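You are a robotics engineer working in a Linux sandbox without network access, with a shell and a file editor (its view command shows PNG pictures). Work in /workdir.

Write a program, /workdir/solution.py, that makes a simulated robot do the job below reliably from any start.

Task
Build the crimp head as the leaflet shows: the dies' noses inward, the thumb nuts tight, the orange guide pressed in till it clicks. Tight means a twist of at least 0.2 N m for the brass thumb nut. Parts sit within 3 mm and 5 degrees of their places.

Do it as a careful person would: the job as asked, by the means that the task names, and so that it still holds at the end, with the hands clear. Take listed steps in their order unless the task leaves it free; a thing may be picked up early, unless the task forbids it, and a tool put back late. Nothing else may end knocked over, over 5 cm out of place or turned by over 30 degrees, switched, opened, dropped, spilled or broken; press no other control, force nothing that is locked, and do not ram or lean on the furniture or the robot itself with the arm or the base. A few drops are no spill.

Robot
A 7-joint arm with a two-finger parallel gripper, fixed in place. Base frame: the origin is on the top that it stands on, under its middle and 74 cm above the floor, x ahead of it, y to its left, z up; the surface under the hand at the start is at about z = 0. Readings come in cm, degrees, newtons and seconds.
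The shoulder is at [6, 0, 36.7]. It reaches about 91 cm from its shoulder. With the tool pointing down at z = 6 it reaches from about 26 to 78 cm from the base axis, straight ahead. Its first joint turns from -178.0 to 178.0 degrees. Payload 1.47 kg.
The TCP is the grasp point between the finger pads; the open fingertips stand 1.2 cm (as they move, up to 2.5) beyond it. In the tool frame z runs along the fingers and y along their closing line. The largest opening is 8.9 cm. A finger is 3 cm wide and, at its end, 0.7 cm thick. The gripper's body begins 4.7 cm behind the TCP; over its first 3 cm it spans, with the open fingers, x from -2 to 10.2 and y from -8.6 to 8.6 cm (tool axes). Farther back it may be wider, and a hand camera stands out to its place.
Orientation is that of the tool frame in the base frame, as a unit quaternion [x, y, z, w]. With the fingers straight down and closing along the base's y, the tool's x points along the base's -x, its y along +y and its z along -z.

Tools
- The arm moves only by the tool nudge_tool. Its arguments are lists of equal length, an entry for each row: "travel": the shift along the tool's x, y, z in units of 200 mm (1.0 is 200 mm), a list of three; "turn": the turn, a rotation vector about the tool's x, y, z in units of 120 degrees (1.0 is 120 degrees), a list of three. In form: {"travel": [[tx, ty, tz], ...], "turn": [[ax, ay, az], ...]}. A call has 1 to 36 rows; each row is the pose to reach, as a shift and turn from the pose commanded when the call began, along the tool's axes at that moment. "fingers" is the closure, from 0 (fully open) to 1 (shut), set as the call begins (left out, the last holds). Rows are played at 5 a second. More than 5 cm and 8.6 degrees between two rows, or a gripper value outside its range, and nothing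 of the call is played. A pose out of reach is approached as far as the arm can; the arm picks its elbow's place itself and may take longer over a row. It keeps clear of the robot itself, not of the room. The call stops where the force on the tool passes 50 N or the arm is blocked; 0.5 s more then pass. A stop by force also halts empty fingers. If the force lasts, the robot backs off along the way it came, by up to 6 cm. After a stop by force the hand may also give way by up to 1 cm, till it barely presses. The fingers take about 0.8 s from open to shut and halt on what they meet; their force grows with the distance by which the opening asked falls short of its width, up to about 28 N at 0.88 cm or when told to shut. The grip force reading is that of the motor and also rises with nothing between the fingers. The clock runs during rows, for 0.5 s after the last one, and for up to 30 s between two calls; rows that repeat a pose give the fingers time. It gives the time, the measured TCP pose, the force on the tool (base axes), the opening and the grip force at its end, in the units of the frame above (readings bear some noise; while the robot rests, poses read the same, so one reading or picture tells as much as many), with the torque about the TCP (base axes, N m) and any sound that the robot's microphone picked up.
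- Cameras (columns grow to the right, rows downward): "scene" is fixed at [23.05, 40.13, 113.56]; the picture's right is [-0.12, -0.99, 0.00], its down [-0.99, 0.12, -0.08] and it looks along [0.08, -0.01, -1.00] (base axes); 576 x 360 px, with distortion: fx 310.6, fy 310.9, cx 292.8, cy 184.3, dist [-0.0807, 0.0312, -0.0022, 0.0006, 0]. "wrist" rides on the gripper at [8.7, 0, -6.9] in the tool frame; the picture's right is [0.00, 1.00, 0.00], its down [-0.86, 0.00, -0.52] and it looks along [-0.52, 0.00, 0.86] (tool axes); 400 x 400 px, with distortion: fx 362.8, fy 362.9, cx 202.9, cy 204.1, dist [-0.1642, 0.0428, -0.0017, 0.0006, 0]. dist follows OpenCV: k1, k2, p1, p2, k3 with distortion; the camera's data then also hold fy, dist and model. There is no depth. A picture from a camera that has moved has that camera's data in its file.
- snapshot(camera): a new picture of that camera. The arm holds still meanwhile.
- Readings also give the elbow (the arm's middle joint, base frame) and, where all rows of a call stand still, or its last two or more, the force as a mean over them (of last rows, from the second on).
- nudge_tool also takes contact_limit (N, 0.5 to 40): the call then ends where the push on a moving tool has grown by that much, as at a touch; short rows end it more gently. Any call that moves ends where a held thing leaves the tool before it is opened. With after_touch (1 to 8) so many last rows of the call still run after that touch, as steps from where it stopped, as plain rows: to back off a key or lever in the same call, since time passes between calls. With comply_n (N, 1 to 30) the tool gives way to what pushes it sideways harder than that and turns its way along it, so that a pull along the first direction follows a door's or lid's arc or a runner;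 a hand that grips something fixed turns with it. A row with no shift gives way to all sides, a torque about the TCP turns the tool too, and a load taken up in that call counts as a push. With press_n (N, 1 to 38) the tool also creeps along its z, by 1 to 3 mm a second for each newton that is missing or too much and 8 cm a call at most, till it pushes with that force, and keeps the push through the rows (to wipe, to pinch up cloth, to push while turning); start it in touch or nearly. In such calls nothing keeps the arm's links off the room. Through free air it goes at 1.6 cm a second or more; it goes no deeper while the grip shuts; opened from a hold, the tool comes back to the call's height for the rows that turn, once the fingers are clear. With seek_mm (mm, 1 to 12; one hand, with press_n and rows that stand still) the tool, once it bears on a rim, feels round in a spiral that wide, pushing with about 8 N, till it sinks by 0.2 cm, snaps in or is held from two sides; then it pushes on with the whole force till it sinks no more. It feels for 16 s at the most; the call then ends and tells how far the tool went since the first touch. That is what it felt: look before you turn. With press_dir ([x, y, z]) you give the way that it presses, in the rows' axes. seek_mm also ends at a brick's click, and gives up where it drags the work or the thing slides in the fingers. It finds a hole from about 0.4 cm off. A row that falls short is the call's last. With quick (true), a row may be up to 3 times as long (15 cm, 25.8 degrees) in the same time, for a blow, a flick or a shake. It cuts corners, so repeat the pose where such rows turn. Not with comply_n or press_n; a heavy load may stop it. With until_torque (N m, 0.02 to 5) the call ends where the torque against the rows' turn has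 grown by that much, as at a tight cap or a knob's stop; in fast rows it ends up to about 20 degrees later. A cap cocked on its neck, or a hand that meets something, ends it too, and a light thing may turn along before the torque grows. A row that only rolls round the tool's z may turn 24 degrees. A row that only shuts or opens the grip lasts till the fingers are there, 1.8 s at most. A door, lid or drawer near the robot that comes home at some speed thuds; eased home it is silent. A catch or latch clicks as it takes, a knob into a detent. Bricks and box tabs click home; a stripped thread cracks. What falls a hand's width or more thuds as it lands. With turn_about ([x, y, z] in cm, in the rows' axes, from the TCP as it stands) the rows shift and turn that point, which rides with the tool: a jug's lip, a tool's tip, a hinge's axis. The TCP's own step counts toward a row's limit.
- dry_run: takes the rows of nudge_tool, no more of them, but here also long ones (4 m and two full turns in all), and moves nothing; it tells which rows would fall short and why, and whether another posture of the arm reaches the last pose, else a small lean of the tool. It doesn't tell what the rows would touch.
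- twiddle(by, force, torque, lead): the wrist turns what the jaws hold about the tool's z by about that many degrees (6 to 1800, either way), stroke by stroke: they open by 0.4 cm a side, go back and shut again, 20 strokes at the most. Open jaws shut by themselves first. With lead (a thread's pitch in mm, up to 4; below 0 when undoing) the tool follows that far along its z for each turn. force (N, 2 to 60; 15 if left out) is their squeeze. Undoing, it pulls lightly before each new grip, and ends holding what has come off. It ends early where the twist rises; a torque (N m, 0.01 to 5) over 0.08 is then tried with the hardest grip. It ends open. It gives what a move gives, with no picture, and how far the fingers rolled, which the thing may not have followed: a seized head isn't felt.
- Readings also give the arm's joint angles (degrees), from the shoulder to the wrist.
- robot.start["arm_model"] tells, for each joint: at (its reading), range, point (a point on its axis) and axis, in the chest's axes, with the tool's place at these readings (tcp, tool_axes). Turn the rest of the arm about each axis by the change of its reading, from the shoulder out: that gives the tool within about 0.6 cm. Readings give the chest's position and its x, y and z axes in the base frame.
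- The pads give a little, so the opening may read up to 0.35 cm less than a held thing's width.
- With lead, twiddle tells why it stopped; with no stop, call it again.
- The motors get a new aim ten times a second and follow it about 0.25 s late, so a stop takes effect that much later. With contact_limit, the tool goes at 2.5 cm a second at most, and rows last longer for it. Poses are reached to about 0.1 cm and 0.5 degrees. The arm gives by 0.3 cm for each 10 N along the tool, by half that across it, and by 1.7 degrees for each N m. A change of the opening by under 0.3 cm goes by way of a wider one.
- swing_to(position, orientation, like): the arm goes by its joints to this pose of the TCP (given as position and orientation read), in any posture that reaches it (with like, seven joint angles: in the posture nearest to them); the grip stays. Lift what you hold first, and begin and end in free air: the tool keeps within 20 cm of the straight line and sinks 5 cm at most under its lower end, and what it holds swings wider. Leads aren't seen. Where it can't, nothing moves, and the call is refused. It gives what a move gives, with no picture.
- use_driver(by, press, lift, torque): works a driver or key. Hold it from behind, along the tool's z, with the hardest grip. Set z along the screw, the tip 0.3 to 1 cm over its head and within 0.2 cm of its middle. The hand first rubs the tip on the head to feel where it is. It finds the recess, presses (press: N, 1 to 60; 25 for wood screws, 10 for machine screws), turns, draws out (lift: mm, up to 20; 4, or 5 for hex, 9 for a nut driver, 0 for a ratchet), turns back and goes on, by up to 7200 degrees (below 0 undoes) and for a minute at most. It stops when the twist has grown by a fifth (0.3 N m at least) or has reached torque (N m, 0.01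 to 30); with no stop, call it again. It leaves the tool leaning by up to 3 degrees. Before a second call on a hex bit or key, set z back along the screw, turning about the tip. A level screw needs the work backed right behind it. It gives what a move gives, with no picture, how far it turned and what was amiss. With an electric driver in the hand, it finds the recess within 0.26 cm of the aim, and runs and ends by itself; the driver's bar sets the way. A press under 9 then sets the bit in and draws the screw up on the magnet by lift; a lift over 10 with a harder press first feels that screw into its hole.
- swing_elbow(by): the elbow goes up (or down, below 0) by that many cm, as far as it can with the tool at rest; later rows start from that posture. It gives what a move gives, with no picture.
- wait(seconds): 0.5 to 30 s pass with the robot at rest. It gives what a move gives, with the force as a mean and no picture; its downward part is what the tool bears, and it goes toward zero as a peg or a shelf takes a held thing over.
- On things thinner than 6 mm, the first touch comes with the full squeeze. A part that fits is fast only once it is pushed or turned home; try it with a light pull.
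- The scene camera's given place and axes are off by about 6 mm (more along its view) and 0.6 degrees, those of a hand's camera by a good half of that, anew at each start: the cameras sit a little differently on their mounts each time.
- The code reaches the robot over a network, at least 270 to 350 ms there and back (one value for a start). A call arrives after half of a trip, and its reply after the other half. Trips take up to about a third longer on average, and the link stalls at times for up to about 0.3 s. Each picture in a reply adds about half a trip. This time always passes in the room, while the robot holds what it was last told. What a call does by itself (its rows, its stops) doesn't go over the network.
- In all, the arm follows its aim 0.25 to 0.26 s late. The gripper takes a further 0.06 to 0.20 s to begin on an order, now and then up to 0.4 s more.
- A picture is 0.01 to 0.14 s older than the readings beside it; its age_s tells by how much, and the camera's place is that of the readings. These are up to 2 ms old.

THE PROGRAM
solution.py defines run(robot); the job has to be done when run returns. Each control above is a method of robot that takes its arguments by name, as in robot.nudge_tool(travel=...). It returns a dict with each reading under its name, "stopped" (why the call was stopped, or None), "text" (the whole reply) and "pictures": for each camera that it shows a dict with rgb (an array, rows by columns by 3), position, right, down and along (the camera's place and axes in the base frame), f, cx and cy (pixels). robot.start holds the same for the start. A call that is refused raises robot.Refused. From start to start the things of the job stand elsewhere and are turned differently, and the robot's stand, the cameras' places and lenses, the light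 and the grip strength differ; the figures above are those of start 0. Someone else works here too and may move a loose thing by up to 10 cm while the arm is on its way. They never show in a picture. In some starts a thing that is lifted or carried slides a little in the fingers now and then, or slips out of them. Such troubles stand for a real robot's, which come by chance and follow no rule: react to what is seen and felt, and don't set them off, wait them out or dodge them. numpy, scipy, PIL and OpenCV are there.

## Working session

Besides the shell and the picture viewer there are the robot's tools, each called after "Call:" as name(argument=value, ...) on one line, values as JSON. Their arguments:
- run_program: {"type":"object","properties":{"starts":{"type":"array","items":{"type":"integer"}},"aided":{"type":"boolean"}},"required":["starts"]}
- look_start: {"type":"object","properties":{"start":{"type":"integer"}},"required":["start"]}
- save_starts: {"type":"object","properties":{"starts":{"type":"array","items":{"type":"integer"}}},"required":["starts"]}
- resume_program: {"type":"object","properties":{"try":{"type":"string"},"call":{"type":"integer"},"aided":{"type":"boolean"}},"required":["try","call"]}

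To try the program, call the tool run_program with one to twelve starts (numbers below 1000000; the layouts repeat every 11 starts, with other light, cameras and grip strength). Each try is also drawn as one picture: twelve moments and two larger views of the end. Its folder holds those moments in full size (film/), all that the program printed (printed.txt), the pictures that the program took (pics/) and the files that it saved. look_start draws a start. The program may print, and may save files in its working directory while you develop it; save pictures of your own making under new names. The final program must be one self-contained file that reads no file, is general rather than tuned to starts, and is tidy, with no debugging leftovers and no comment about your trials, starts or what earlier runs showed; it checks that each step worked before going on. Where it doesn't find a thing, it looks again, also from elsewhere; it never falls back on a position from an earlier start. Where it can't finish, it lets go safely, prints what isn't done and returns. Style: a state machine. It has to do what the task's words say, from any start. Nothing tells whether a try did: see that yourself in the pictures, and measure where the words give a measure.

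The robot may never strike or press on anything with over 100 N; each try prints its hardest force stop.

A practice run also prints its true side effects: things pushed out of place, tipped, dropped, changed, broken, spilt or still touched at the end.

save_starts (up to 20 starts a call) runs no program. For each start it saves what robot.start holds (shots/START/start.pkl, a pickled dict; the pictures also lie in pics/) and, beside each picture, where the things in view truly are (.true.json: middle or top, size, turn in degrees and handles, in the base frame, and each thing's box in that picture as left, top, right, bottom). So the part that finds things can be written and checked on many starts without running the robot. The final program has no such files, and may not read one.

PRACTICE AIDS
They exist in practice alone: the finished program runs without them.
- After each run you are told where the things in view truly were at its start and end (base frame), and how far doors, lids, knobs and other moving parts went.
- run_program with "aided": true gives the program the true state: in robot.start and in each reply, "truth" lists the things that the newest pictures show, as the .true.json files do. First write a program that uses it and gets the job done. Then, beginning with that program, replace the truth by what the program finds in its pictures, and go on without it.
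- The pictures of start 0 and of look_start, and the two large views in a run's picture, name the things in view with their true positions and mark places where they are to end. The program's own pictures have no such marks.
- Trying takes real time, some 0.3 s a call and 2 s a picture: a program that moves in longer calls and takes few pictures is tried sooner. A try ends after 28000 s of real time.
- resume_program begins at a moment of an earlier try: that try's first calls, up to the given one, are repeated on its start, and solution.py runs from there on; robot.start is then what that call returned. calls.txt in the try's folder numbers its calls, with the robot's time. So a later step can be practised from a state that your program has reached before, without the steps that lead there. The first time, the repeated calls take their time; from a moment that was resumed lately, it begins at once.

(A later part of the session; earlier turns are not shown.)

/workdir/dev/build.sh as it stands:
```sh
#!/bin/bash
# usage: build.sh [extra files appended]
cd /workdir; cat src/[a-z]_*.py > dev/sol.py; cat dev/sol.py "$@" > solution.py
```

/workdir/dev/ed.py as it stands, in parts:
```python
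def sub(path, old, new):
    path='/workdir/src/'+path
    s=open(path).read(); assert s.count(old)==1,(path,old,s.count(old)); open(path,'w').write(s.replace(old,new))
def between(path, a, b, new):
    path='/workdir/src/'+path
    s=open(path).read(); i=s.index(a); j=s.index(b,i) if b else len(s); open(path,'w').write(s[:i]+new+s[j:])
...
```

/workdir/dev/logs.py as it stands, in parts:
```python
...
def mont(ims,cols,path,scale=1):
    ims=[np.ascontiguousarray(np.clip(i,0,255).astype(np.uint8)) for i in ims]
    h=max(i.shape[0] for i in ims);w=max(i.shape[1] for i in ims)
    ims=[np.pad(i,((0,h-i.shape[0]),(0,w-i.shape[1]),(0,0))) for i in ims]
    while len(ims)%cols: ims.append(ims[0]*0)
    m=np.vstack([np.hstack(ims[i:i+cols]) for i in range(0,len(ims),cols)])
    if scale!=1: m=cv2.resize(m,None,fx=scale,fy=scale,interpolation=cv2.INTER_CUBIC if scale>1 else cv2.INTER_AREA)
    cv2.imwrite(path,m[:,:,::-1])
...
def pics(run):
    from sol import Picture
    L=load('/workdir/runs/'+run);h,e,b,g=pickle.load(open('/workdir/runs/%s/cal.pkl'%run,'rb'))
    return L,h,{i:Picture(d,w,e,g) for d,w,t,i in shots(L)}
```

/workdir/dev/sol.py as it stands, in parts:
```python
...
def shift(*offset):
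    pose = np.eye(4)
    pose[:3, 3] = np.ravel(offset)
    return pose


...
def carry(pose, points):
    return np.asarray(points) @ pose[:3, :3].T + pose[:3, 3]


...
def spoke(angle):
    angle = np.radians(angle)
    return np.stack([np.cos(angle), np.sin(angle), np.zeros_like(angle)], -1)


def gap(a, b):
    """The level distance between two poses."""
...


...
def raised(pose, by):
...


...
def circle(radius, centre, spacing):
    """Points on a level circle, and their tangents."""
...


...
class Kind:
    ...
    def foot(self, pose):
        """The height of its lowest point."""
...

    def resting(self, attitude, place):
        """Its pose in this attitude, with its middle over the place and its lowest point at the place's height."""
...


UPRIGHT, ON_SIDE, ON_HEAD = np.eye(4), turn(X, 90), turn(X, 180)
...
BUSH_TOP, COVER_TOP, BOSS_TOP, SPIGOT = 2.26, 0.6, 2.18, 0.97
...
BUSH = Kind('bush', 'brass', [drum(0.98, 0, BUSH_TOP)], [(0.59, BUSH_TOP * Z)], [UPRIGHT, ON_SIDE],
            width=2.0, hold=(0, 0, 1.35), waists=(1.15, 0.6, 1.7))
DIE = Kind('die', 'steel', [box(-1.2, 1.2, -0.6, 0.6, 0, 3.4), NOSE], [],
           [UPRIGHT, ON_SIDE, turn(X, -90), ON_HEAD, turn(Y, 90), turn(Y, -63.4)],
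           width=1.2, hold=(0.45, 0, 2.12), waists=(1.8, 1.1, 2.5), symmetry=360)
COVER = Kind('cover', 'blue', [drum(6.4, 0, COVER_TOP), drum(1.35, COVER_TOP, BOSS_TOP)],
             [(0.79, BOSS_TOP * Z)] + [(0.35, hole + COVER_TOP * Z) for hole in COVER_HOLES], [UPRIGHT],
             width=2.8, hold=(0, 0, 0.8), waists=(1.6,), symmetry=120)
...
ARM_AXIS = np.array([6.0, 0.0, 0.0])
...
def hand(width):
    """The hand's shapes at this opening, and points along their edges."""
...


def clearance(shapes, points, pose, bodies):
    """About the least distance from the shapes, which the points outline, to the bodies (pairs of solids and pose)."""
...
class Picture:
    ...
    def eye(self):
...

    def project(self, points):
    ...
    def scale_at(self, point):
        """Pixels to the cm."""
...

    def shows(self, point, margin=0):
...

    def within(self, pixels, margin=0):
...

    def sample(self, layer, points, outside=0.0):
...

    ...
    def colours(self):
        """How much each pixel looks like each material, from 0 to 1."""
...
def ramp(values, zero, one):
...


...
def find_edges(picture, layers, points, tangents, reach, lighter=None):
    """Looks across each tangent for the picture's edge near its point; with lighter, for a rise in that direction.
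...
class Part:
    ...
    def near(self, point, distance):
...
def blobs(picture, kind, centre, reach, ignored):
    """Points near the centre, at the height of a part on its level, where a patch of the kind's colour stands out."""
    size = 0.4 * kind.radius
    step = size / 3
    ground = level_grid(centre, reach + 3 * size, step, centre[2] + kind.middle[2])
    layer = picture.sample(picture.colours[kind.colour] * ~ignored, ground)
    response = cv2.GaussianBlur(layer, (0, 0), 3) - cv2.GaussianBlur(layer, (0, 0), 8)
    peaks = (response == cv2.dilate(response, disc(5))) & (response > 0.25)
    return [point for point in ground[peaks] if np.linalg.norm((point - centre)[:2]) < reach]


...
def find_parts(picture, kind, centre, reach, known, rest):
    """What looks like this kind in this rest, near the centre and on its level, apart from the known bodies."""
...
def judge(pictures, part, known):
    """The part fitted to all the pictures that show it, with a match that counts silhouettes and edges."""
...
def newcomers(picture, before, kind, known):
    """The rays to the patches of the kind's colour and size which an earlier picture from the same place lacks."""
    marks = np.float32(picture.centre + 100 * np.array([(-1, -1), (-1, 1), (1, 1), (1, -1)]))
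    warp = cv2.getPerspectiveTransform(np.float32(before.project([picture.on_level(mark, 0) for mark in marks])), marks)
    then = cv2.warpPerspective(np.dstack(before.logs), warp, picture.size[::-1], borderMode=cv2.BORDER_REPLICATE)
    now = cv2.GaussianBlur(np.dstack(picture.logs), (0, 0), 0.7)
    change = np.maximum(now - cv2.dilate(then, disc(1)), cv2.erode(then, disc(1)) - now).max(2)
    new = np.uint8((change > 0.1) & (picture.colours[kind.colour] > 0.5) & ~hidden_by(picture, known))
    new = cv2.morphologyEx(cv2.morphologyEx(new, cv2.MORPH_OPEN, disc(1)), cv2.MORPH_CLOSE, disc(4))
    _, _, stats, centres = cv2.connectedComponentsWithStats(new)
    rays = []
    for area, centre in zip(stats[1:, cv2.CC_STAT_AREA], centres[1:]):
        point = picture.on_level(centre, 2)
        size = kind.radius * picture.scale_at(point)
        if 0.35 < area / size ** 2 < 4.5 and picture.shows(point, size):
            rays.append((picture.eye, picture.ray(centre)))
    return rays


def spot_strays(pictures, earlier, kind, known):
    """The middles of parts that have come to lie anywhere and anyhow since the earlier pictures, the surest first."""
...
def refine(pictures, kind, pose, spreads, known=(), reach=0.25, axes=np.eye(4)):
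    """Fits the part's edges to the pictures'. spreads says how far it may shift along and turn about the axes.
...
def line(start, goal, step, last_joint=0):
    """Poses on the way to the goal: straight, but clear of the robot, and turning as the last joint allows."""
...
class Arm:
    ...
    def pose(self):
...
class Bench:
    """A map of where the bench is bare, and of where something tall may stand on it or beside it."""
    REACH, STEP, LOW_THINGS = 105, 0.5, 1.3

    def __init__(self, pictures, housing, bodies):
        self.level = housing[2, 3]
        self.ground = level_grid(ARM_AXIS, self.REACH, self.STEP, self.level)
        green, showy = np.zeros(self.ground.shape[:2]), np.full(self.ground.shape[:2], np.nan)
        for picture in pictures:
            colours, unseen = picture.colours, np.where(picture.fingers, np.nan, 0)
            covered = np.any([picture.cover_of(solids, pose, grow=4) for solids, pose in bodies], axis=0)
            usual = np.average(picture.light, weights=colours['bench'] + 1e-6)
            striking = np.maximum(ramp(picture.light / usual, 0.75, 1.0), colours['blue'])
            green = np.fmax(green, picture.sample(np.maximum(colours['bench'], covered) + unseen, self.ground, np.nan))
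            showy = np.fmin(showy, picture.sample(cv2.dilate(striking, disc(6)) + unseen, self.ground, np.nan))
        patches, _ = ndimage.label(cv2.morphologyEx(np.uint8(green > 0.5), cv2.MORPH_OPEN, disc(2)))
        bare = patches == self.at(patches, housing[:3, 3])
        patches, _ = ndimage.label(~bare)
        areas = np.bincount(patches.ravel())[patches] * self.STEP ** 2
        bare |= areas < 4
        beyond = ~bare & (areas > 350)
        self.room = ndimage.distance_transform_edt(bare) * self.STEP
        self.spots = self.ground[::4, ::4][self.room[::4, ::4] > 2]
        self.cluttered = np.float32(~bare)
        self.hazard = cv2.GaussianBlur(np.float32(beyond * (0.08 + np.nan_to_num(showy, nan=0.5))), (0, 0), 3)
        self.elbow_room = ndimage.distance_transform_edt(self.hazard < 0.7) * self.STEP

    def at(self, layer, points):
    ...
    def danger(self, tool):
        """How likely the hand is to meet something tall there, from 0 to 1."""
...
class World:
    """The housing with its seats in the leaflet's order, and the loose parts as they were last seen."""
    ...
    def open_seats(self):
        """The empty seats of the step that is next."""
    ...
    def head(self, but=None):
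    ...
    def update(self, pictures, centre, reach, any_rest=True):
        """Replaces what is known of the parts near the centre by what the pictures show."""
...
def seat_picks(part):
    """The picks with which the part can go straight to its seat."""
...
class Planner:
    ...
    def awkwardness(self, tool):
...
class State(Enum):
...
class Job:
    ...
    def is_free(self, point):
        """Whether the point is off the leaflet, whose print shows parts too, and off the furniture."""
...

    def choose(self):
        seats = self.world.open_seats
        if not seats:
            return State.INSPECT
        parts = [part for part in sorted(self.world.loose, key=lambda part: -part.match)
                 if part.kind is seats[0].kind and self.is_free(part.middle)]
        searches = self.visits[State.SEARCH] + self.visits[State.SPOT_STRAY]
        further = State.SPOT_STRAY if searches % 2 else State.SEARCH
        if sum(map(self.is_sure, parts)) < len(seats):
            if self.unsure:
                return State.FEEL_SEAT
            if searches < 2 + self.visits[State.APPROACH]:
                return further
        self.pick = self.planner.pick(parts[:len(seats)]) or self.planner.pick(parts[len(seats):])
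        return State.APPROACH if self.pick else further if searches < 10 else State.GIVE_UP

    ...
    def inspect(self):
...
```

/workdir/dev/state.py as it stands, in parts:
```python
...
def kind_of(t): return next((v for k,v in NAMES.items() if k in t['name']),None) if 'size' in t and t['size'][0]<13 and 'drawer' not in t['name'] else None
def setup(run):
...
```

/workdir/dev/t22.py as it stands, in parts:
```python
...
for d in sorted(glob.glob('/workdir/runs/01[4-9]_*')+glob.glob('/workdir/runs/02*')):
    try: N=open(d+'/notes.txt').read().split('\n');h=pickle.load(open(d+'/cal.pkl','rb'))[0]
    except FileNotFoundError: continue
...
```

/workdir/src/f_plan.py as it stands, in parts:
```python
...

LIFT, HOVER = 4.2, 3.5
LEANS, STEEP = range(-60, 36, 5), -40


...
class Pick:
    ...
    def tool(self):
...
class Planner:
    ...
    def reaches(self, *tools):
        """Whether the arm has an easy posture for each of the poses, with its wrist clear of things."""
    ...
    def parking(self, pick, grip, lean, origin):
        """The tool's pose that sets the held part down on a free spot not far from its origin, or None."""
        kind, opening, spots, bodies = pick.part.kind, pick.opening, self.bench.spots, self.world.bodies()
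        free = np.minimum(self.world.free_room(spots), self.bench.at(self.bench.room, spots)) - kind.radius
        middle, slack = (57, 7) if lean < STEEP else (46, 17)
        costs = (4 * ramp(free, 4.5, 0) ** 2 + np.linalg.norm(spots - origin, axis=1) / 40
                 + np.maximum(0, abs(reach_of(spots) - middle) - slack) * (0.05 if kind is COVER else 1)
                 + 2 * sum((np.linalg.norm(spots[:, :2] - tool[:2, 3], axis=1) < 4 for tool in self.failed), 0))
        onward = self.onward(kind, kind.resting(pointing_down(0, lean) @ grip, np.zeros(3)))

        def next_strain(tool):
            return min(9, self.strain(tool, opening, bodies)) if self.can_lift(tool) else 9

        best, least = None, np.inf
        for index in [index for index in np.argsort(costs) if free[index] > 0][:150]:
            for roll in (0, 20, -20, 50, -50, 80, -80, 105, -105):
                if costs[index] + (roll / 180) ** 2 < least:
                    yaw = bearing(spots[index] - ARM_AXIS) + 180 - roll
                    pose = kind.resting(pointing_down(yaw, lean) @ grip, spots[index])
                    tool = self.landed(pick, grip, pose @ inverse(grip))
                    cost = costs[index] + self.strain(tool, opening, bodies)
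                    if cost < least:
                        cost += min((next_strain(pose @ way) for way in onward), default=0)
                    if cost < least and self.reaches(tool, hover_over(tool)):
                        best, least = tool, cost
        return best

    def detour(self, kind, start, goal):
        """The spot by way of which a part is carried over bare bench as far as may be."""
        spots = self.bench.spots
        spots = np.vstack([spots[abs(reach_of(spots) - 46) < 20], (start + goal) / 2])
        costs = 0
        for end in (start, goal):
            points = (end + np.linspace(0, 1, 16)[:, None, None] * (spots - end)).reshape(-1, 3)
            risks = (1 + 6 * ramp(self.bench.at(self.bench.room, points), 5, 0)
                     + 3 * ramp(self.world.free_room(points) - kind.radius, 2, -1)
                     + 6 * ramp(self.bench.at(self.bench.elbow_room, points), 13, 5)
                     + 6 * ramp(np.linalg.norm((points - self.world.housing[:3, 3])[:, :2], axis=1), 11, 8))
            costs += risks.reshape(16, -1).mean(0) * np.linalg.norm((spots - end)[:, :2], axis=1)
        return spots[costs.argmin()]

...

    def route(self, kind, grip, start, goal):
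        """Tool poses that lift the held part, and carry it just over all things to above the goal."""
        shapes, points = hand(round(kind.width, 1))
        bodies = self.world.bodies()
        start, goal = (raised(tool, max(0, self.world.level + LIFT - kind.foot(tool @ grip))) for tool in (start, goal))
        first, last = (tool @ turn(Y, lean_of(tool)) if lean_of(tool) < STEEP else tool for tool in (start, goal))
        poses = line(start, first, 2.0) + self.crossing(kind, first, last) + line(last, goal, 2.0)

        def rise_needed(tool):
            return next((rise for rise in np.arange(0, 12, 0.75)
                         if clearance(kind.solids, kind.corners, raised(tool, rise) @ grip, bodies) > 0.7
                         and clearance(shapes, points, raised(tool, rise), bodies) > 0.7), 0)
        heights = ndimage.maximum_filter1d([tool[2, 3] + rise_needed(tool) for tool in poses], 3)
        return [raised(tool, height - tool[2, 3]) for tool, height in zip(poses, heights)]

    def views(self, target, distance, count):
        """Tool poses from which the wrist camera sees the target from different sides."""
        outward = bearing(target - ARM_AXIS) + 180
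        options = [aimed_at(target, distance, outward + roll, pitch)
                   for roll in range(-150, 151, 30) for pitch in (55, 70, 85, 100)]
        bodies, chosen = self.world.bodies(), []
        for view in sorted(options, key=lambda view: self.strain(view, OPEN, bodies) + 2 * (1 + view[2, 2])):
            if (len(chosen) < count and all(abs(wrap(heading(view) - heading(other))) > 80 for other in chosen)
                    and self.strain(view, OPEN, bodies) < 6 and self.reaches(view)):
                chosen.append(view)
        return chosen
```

```bash
cd /workdir/dev && cat > t24.py <<'E'
# stray finder over logged SPOT_STRAY visits, for several thresholds
from state import *
import sol,re,inspect,glob
src=inspect.getsource(sol.newcomers)
cases=[]
for d in sorted(glob.glob('/workdir/runs/02[13]_*')):
    N=open(d+'/notes.txt').read().split('\n')
    cs=[int(l.split()[0]) for l in N if ' strays ' in l]
    if not cs: continue
    L,h,P=pics(d.split('/')[-1]);first=[P[k] for k in P if k>12][:7]
    for c in cs[:5]:
        W=World(h);now=[P[k] for k in P if k<=c][-7:];T={}
        for k in [k for k in P if k<=c][-7:]:
            for t in L[k][2]['truth']:
                if kind_of(t): T[tuple(t['centre'])]=t
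        for s in W.seats: s.filled=any(kind_of(t) is s.kind and np.linalg.norm(carry(s.pose,s.kind.middle)-t['centre'])<.5 for t in T.values()) or s.kind in (BUSH,DIE) and any(kind_of(t) is COVER and t['centre'][2]>6 for t in T.values())
        kind=W.open_seats[0].kind
        loose=[t for t in T.values() if kind_of(t).colour==kind.colour and all(np.linalg.norm(carry(s.pose,s.kind.middle)-t['centre'])>.5 for s in W.seats)]
        known=[(s.kind.solids,s.pose) for s in W.seats if s.filled and s.kind.colour==kind.colour]
        print(d[-12:],c,kind.name,[t['centre'] for t in loose if t['tilt']>5 or t['centre'][2]>1.9])
        for th in (.1,.17,.25,.35):
            exec(src.replace('change > 0.1)','change > %s)'%th),sol.__dict__)
            print('    ',th,*sol.spot_strays(now,first,kind,known))
E
python t24.py
```

```text
021_start149 169 die [[52.2, 11.7, 1.3], [30.9, 9.1, 0.6]]
     0.1 [53.1 11.5  1. ] [40.7  7.8  3.8]
     0.17 [52.7 11.4  1. ] [30.8  9.1  0.7] [36.1  7.8  2.7] [40.8  6.5  6.8]
     0.25 [52.6 11.3  1. ] [30.8  9.1  0.7] [38.3 11.8  5.9]
     0.35 [52.5 11.2  1.2] [30.7  9.1  0.7]
021_start150 343 die [[55.9, 18.5, 1.8]]
     0.1 [56.4 19.4  1.7]
     0.17 [34.9 23.7  4.3] [56.3 19.2  1.6] [35.4 22.1  0.5] [36.5 17.7  6.6]
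     0.25 [56.3 19.1  1.5] [35.2 23.4  3.5]
     0.35 [56.3 19.   1.5]
021_start150 502 thumb nut [[50.9, 27.3, 1.8]]
     0.1 [51.1 27.4  2. ]
     0.17 [51.1 27.4  2. ]
     0.25 [51.1 27.4  2. ]
     0.35 [51.1 27.4  1.9]
021_start151 308 thumb nut [[48.9, 37.3, 1.8]]
     0.1 [48.9 37.1  2.1]
     0.17 [48.9 37.1  2.1]
     0.25 [48.9 37.1  2.1]
     0.35 [48.9 37.1  2.1]
021_start152 624 thumb nut [[54.9, 33.0, 2.0]]
     0.1 [55.1 33.   2.5]
     0.17 [55.1 33.   2.4]
     0.25 [55.1 33.   2.3]
     0.35 [55.1 33.1  2.2]
023_start168 80 die []
     0.1
     0.17
     0.25
     0.35
023_start168 133 die []
     0.1 [38.6 28.7  4.3]
     0.17
     0.25
     0.35
023_start168 204 die []
     0.1 [38.4 28.   2.3] [39.7 26.4  7.9]
     0.17 [37.5 29.9 -0.5] [39.3 28.5  5.3]
     0.25
     0.35
023_start168 301 die [[-66.8, 110.1, -73.4]]
     0.1 [38.9 29.2  3.1] [35.  31.7  3.5]
     0.17
     0.25
     0.35
023_start168 343 die [[-66.8, 110.1, -73.4]]
     0.1 [23.2 37.2  1.9] [33.  30.6  4.1]
     0.17 [23.2 37.2  1.8] [38.3 25.9  5.5] [37.5 30.4  8.1]
     0.25 [23.2 37.3  1.6]
     0.35 [23.3 37.3  1.5]
```

```bash
cd /workdir/dev && python - <<'E'
from ed import *
sub(C,'change > 0.1)','change > 0.35)')
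sub(C,'(response > 0.25)','(response > 0.18)')
sub(E,'''    """A map of where the bench is bare, and of where something tall may stand on it or beside it."""''',
'''    """A map of where the bench is bare, where it ends, and where something tall may stand on it or beside it."""''')
sub(E,'''        self.spots =''','''        self.margin = ndimage.distance_transform_edt(~beyond) * self.STEP
        self.spots =''')
sub(F,'''        costs = (4 * ramp(free, 4.5, 0) ** 2 + np.linalg.norm(spots - origin, axis=1) / 40
''','''        costs = (4 * ramp(free, 4.5, 0) ** 2 + np.linalg.norm(spots - origin, axis=1) / 40
                 + ramp(self.bench.at(self.bench.margin, spots), MARGIN, 5)
''')
sub(F,'''            risks = (1 + 6 * ramp(self.bench.at(self.bench.room, points), 5, 0)
''','''            risks = (1 + 6 * ramp(self.bench.at(self.bench.room, points), 5, 0)
                     + 8 * ramp(self.bench.at(self.bench.margin, points), MARGIN, 3)
''')
sub(F,'''LIFT, HOVER = 4.2, 3.5
''','''LIFT, HOVER = 4.2, 3.5
MARGIN = 11             # how far from the bench's edge a part that falls is likely to stay on it
''')
sub(F,'''    def route(self, kind, grip, start, goal):
        """Tool poses that lift the held part, and carry it just over all things to above the goal."""
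        shapes, points = hand(round(kind.width, 1))
        bodies = self.world.bodies()
        start, goal = (raised(tool, max(0, self.world.level + LIFT - kind.foot(tool @ grip))) for tool in (start, goal))
''','''    def passes(self, kind, grip, tool):
        """Whether the hand and its part are well clear of things at this pose."""
        bodies = self.world.bodies()
        return (clearance(kind.solids, kind.corners, tool @ grip, bodies) > 0.7
                and clearance(*hand(round(kind.width, 1)), tool, bodies) > 0.7)

    def lifted(self, kind, grip, tool, height):
        """The tool with its part at least that high over the bench."""
        return raised(tool, max(0, self.world.level + height - kind.foot(tool @ grip)))

    def inland(self, kind, grip, start):
        """Tool poses that draw a part in from the bench's edge, as far as there is room just over the low things."""
        def exposure(tool):
            margin = self.bench.at(self.bench.margin, carry(tool @ grip, kind.middle))
            return max(0, MARGIN - margin) + 0.25 * gap(tool, start) + 10 * self.bench.danger(tool)

        start = self.lifted(kind, grip, start, Bench.LOW_THINGS + 0.7)
        ends = [shift(length * spoke(angle)) @ start for length in (3, 5, 7) for angle in np.arange(0.0, 360, 20)]
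        for end in sorted((end for end in ends if exposure(end) < exposure(start) - 0.5), key=exposure):
            way = line(start, end, 2.0)
            if all(self.passes(kind, grip, tool) for tool in way) and self.reaches(end, raised(end, 3)):
                return [start, start] + way
        return []

    def route(self, kind, grip, start, goal):
        """Tool poses that lift the held part, and carry it just over all things to above the goal."""
        drawn_in = [] if kind is COVER else self.inland(kind, grip, start)
        start, goal = (self.lifted(kind, grip, tool, LIFT) for tool in (drawn_in[-1] if drawn_in else start, goal))
''')
between(F,'''        def rise_needed(tool):''','''    def views(''','''        def rise_needed(tool):
            return next((rise for rise in np.arange(0, 12, 0.75) if self.passes(kind, grip, raised(tool, rise))), 0)
        heights = ndimage.maximum_filter1d([tool[2, 3] + rise_needed(tool) for tool in poses], 3)
        return drawn_in + [raised(tool, height - tool[2, 3]) for tool, height in zip(poses, heights)]

''')
sub(G,'''    def choose(self):
''','''    def is_likely(self, part):
        return self.is_free(part.middle) and (part.match > 0.62 or self.bench.at(self.bench.margin, part.middle) > 0)

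    def choose(self):
''')
sub(G,'''                 if part.kind is seats[0].kind and self.is_free(part.middle)]
''','''                 if part.kind is seats[0].kind and self.is_likely(part)]
''')
sub(G,'''        if sum(map(self.is_sure, parts)) < len(seats):
            if self.unsure:
                return State.FEEL_SEAT
            if searches < 2 + self.visits[State.APPROACH]:
''','''        sure, tries = sum(map(self.is_sure, parts)), self.visits[State.APPROACH]
        if sure < len(seats):
            if self.unsure:
                return State.FEEL_SEAT
            if (tries or not sure) and searches < 2 + tries:
''')
E
cat ed.py; sed -n '/def passes/,/def views/p' ../src/f_plan.py; ./final.sh; cd ..; dev/build.sh
```

```text
def sub(path, old, new):
    path='/workdir/src/'+path
    s=open(path).read(); assert s.count(old)==1,(path,old,s.count(old)); open(path,'w').write(s.replace(old,new))
def between(path, a, b, new):
    path='/workdir/src/'+path
    s=open(path).read(); i=s.index(a); j=s.index(b,i) if b else len(s); open(path,'w').write(s[:i]+new+s[j:])
A,B,C,D,E,F,G='a_base.py','b_picture.py','c_parts.py','d_arm.py','e_bench.py','f_plan.py','g_job.py'
    def passes(self, kind, grip, tool):
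        """Whether the hand and its part are well clear of things at this pose."""
        bodies = self.world.bodies()
        return (clearance(kind.solids, kind.corners, tool @ grip, bodies) > 0.7
                and clearance(*hand(round(kind.width, 1)), tool, bodies) > 0.7)

    def lifted(self, kind, grip, tool, height):
        """The tool with its part at least that high over the bench."""
        return raised(tool, max(0, self.world.level + height - kind.foot(tool @ grip)))

    def inland(self, kind, grip, start):
        """Tool poses that draw a part in from the bench's edge, as far as there is room just over the low things."""
        def exposure(tool):
            margin = self.bench.at(self.bench.margin, carry(tool @ grip, kind.middle))
            return max(0, MARGIN - margin) + 0.25 * gap(tool, start) + 10 * self.bench.danger(tool)

        start = self.lifted(kind, grip, start, Bench.LOW_THINGS + 0.7)
        ends = [shift(length * spoke(angle)) @ start for length in (3, 5, 7) for angle in np.arange(0.0, 360, 20)]
        for end in sorted((end for end in ends if exposure(end) < exposure(start) - 0.5), key=exposure):
            way = line(start, end, 2.0)
            if all(self.passes(kind, grip, tool) for tool in way) and self.reaches(end, raised(end, 3)):
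                return [start, start] + way
        return []

    def route(self, kind, grip, start, goal):
        """Tool poses that lift the held part, and carry it just over all things to above the goal."""
        drawn_in = [] if kind is COVER else self.inland(kind, grip, start)
        start, goal = (self.lifted(kind, grip, tool, LIFT) for tool in (drawn_in[-1] if drawn_in else start, goal))
        first, last = (tool @ turn(Y, lean_of(tool)) if lean_of(tool) < STEEP else tool for tool in (start, goal))
        poses = line(start, first, 2.0) + self.crossing(kind, first, last) + line(last, goal, 2.0)

        def rise_needed(tool):
            return next((rise for rise in np.arange(0, 12, 0.75) if self.passes(kind, grip, raised(tool, rise))), 0)
        heights = ndimage.maximum_filter1d([tool[2, 3] + rise_needed(tool) for tool in poses], 3)
        return drawn_in + [raised(tool, height - tool[2, 3]) for tool, height in zip(poses, heights)]

    def views(self, target, distance, count):
lines 2008 longest 120 over120 0 False
```

```bash
cd /workdir/dev && cat > t25.py <<'E'
# survey regression and drawing-in for all layouts
from state import *
import time,sys
for s in map(int,sys.argv[2:]):
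    L,P,W,pl=setup(sys.argv[1]+'_start%d'%s);B=pl.bench;true=list(W.loose)
    ps=[P[k] for k in P if k>12][:7];W2=World(W.housing);t=time.process_time();W2.update(ps,ARM_AXIS,100,s%2==0);t=time.process_time()-t
    miss=[(q.kind.name,q.middle) for q in true if not any(p.kind is q.kind and p.upright and p.near(q.middle,.8) for p in W2.loose)]
    ghost=[(p.kind.name,p.middle,round(float(p.match),2)) for p in W2.loose if not any(p.kind is q.kind and p.near(q.middle,.8) for q in true)]
    o=[];t2=time.process_time()
    for q in true:
        if q.kind is COVER: continue
        pk=min(seat_picks(q),key=lambda p:pl.awkwardness(p.tool));W.loose.remove(q)
        w=pl.inland(q.kind,pk.grip,pk.tool);W.loose.append(q)
        m=B.at(B.margin,q.middle)
        if w or m<8: o.append('%.0f>%s'%(m,'%.0f'%B.at(B.margin,carry(w[-1]@pk.grip,q.kind.middle)) if w else '-'))
    print(s,'%.0fs'%t,'miss',miss,'ghost',ghost,*o,'%.1fs'%(time.process_time()-t2),flush=True)
E
python t25.py 023 164 165 166 167 168 169 > /tmp/a.txt & python t25.py 023 170 171 172 173 174 175 > /tmp/b.txt; wait; cat /tmp/a.txt /tmp/b.txt
```

```text
164 62s miss [] ghost [] 8>12 6>10 5>10 6>11 7>12 8>12 0.3s
165 9s miss [] ghost [] 2>10 6>11 7>12 6>12 8>11 10>12 7>11 0.2s
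166 76s miss [] ghost [] 9>12 4>10 4>10 7>11 4>12 6>10 8>11 9>12 0.3s
167 9s miss [] ghost [('die', array([ 19.8, -22.5,   1.8]), 0.55)] 7>12 5>12 9>11 7>11 4>- 7>10 4>12 0.3s
168 59s miss [] ghost [] 8>11 9>11 6>11 4>11 4>- 7>12 7>12 0.3s
169 10s miss [('bush', array([32.2,  3.5,  1.1]))] ghost [] 6>12 4>- 6>11 5>12 12>15 8>11 10>12 0.3s
170 72s miss [] ghost [('guide', array([53.7,  1.7,  1.1]), 0.57), ('bush', array([51. ,  4.4,  1. ]), 0.56), ('thumb nut', array([51.5,  1.4,  1.3]), 0.55)] 6>12 6>12 10>12 7>12 4>10 5>10 4>12 0.2s
171 11s miss [] ghost [] 4>10 7>12 8>11 6>11 6>12 6>12 9>12 0.2s
172 68s miss [] ghost [] 5>12 5>12 3>9 8>12 9>12 3>10 4>8 0.2s
173 10s miss [] ghost [] 8>11 7>11 10>13 3>10 7>12 0.2s
174 64s miss [] ghost [('thumb nut', array([47.4,  8.1,  1.3]), 0.61), ('guide', array([49.2,  4.4,  1.1]), 0.6)] 6>12 5>12 6>9 5>12 6>12 6>12 5>7 7>12 0.3s
175 10s miss [] ghost [] 8>10 6>11 5>10 6>12 7>12 8>12 0.2s
```

```bash
cd /workdir/dev && head -30 ../runs/023_start169/notes.txt | cut -c1-200 | grep -v STATE; python - <<'E'
from state import *
np.set_printoptions(precision=2,suppress=True)
L,h,P=pics('023_start169');W=World(h)
c=np.r_[32.2,3.5,h[2,3]];ims=[];ps=[P[k] for k in P if k>12][:7]
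for p in ps:
    if p.within(p.project(c)):
        f=find_parts(p,BUSH,c,4,W.head(),UPRIGHT)
        print(p.project(c),[(q.middle,round(q.match,2),judge(ps,q,W.head()).match) for q in f])
        z=4;M=np.c_[z*np.eye(2),150-z*p.project(c+1.1*Z)]
        ims+=[cv2.warpAffine(p.rgb,M,(300,300)),cv2.warpAffine(np.dstack([p.colours['brass']*255]*3),M,(300,300))]
W.update(ps,ARM_AXIS,100,False);print([(q.kind.name,q.middle,q.match) for q in W.loose if q.near(c,3)])
mont(ims,4,'/workdir/view/a.png',.8)
E
```

```text
   3    5.9 housing 0.89 [44.62  9.59  0.  ]
   3    5.9 sides [array([0., 0., 0., 0.], dtype=float32), array([0.  , 0.  , 0.18, 0.  ], dtype=float32)]
  11   19.0 CAL [44.85 10.06  0.  ] 0.96 [ 0.11 -0.14  0.07]
  26   38.6   seen (11.5s) die[59.6 28.7] t0 m0.82; die[64.6 -4.9] t0 m0.81; cover[20.9 12.1] t0 m0.81; die[71.   1.1] t0 m0.80; bush[32.3  3.5] t180 m0.83; die[42.5 -3.2] t0 m0.79; die[77.9 11.9] t0 
  26   38.6 pick <bush m0.83 at [32.27  3.5   1.13] tilt180 roll-58 lean30>-60 w2.0 c13.9 bench>
  30   58.2 followed [32.17  3.58  1.13]
  30   58.2 pick <bush m0.83 at [32.17  3.58  1.13] tilt0 roll-0 lean0>0 w2.0 c1.0 seat0>
  34   66.0 followed [32.18  3.63  1.13]
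  39   74.1 grip 0.63 [-0.11  0.    0.02] 1.97
  40   77.0     nudge_tool [37.21, 7.93, 8.18] 0.00 [-0.2, 0.8, 0.0] stopped in row 8: the held thing left the tool
  40   77.0 TROUBLE Dropped('the part has slipped out of the fingers')
  54   98.8   seen (7.5s) guide[31.9 18.4] t0 m0.81; cover[20.9 12.1] t0 m0.79; bush[32.4  4. ] t0 m0.76; die[42.5 -3.1] t0 m0.74; gone ['cover', 'die', 'guide']
  54   98.8 pick <bush m0.76 at [32.42  4.04  1.13] tilt0 roll0 lean0>0 w2.0 c0.0 seat0>
  59  115.0 followed [32.43  4.13  1.13]
  65  124.2 grip 0.61 [-0.09  0.    0.05] 1.98
  67  127.9 slid 0.57 0.71 [ 0.03 -0.    0.04] 1.99
[144.85 199.58] [(array([32.1 ,  3.53,  1.13]), np.float32(0.84), np.float64(0.834897836170472))]
[152.78 362.92] [(array([32.12,  3.54,  1.13]), np.float32(0.88), np.float64(0.834894659426553))]
[298.17 376.73] [(array([32.26,  3.3 ,  1.13]), np.float32(0.84), np.float64(0.8346334013807768))]
[306.05 217.06] [(array([32.31,  3.41,  1.13]), np.float32(0.83), np.float64(0.8346274379659439))]
[227.98 288.74] [(array([32.11,  3.46,  1.13]), np.float32(0.88), np.float64(0.8348958022882076))]
[('bush', array([32.27,  3.5 ,  1.13]), np.float64(0.8347573862229456))]
```

View /workdir/view/a.png

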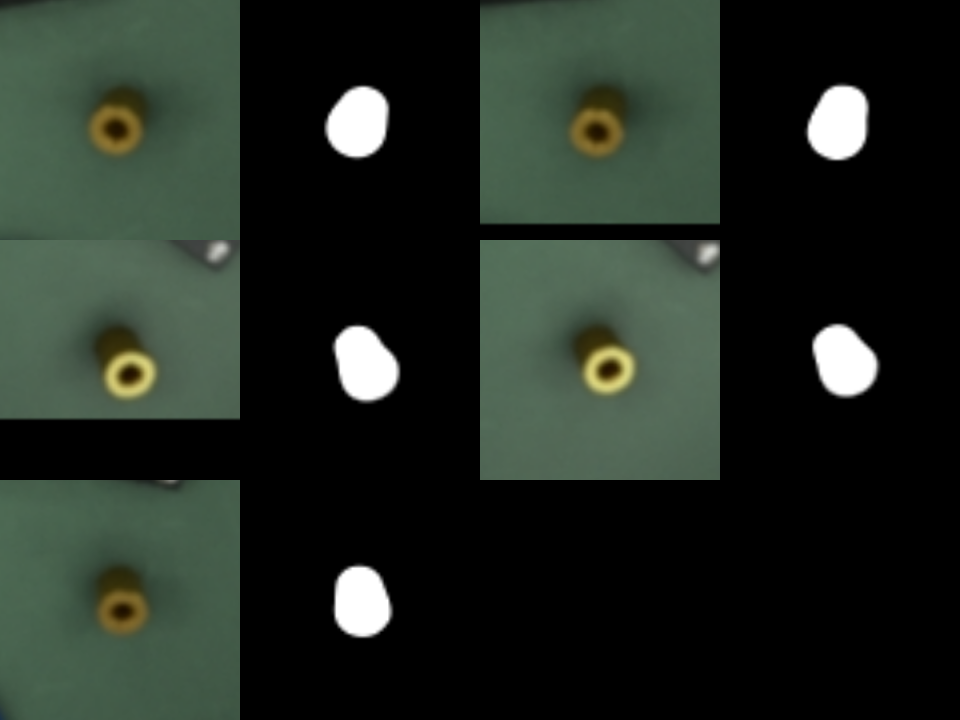

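```bash
cd /workdir/dev && cat > t26.py <<'E'
# rim strength of the bush's hole, near and far; also a darkness measure
from state import *
import glob
near=[];far=[];blind=[]
points,tangents=circle(0.55,BUSH_TOP*Z,.1)
for d in sorted(glob.glob('/workdir/runs/01[6-9]_*')+glob.glob('/workdir/runs/02[013]_*')):
    try: L,h,P=pics(d.split('/')[-1])
    except FileNotFoundError: continue
    for k,p in P.items():
        if not 12<k<110: continue
        for t in L[k][2].get('truth',[]):
            if kind_of(t) is BUSH and t['centre'][2]<1.4 and (t['tilt']<3 or t['tilt']>177):
                pose=BUSH.resting(np.eye(4),np.r_[t['centre'][:2],h[2,3]]);top=carry(pose,BUSH_TOP*Z)
                if not p.shows(top,15) or (p.eye-top)[2]<.3*np.linalg.norm(p.eye-top): continue
                pose,sh=refine([p],BUSH,pose,[.5,.5,0,0,0,0],(),.3);top=carry(pose,BUSH_TOP*Z)
                if sh<.4: continue
                s=np.median(find_edges(p,p.logs,carry(pose,points),tangents,max(1,.12*p.scale_at(top)))[2])
                ring=lambda r:np.log(p.sample(p.light,carry(pose,circle(r,BUSH_TOP*Z,.1)[0]))+10)
                c=np.median(abs(ring(.78)[::2][:16].mean()-ring(.3)))
                (blind if t['tilt']>90 else near if np.linalg.norm(p.eye-top)<25 else far).append((s,c))
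np.set_printoptions(precision=2,suppress=True)
for n,a in (('near',near),('far',far),('blind',blind)):
    if a: print(n,len(a),np.percentile(a,[0,1,5,20,50,95,100],axis=0).T)
E
python t26.py
```

```text
near 119 [[0.39 0.42 0.5  0.65 0.96 1.71 2.2 ]
 [0.44 0.47 0.55 0.82 1.07 1.7  1.94]]
far 171 [[0.   0.   0.38 0.91 1.21 1.78 2.26]
 [0.15 0.2  0.34 0.64 0.93 1.36 1.63]]
blind 3 [[0.   0.   0.   0.01 0.01 0.01 0.01]
 [0.01 0.01 0.01 0.01 0.02 0.03 0.03]]
```

```bash
cd /workdir && dev/build.sh dev/trace.py && python -c "import solution"
```

```text
(no output)
```

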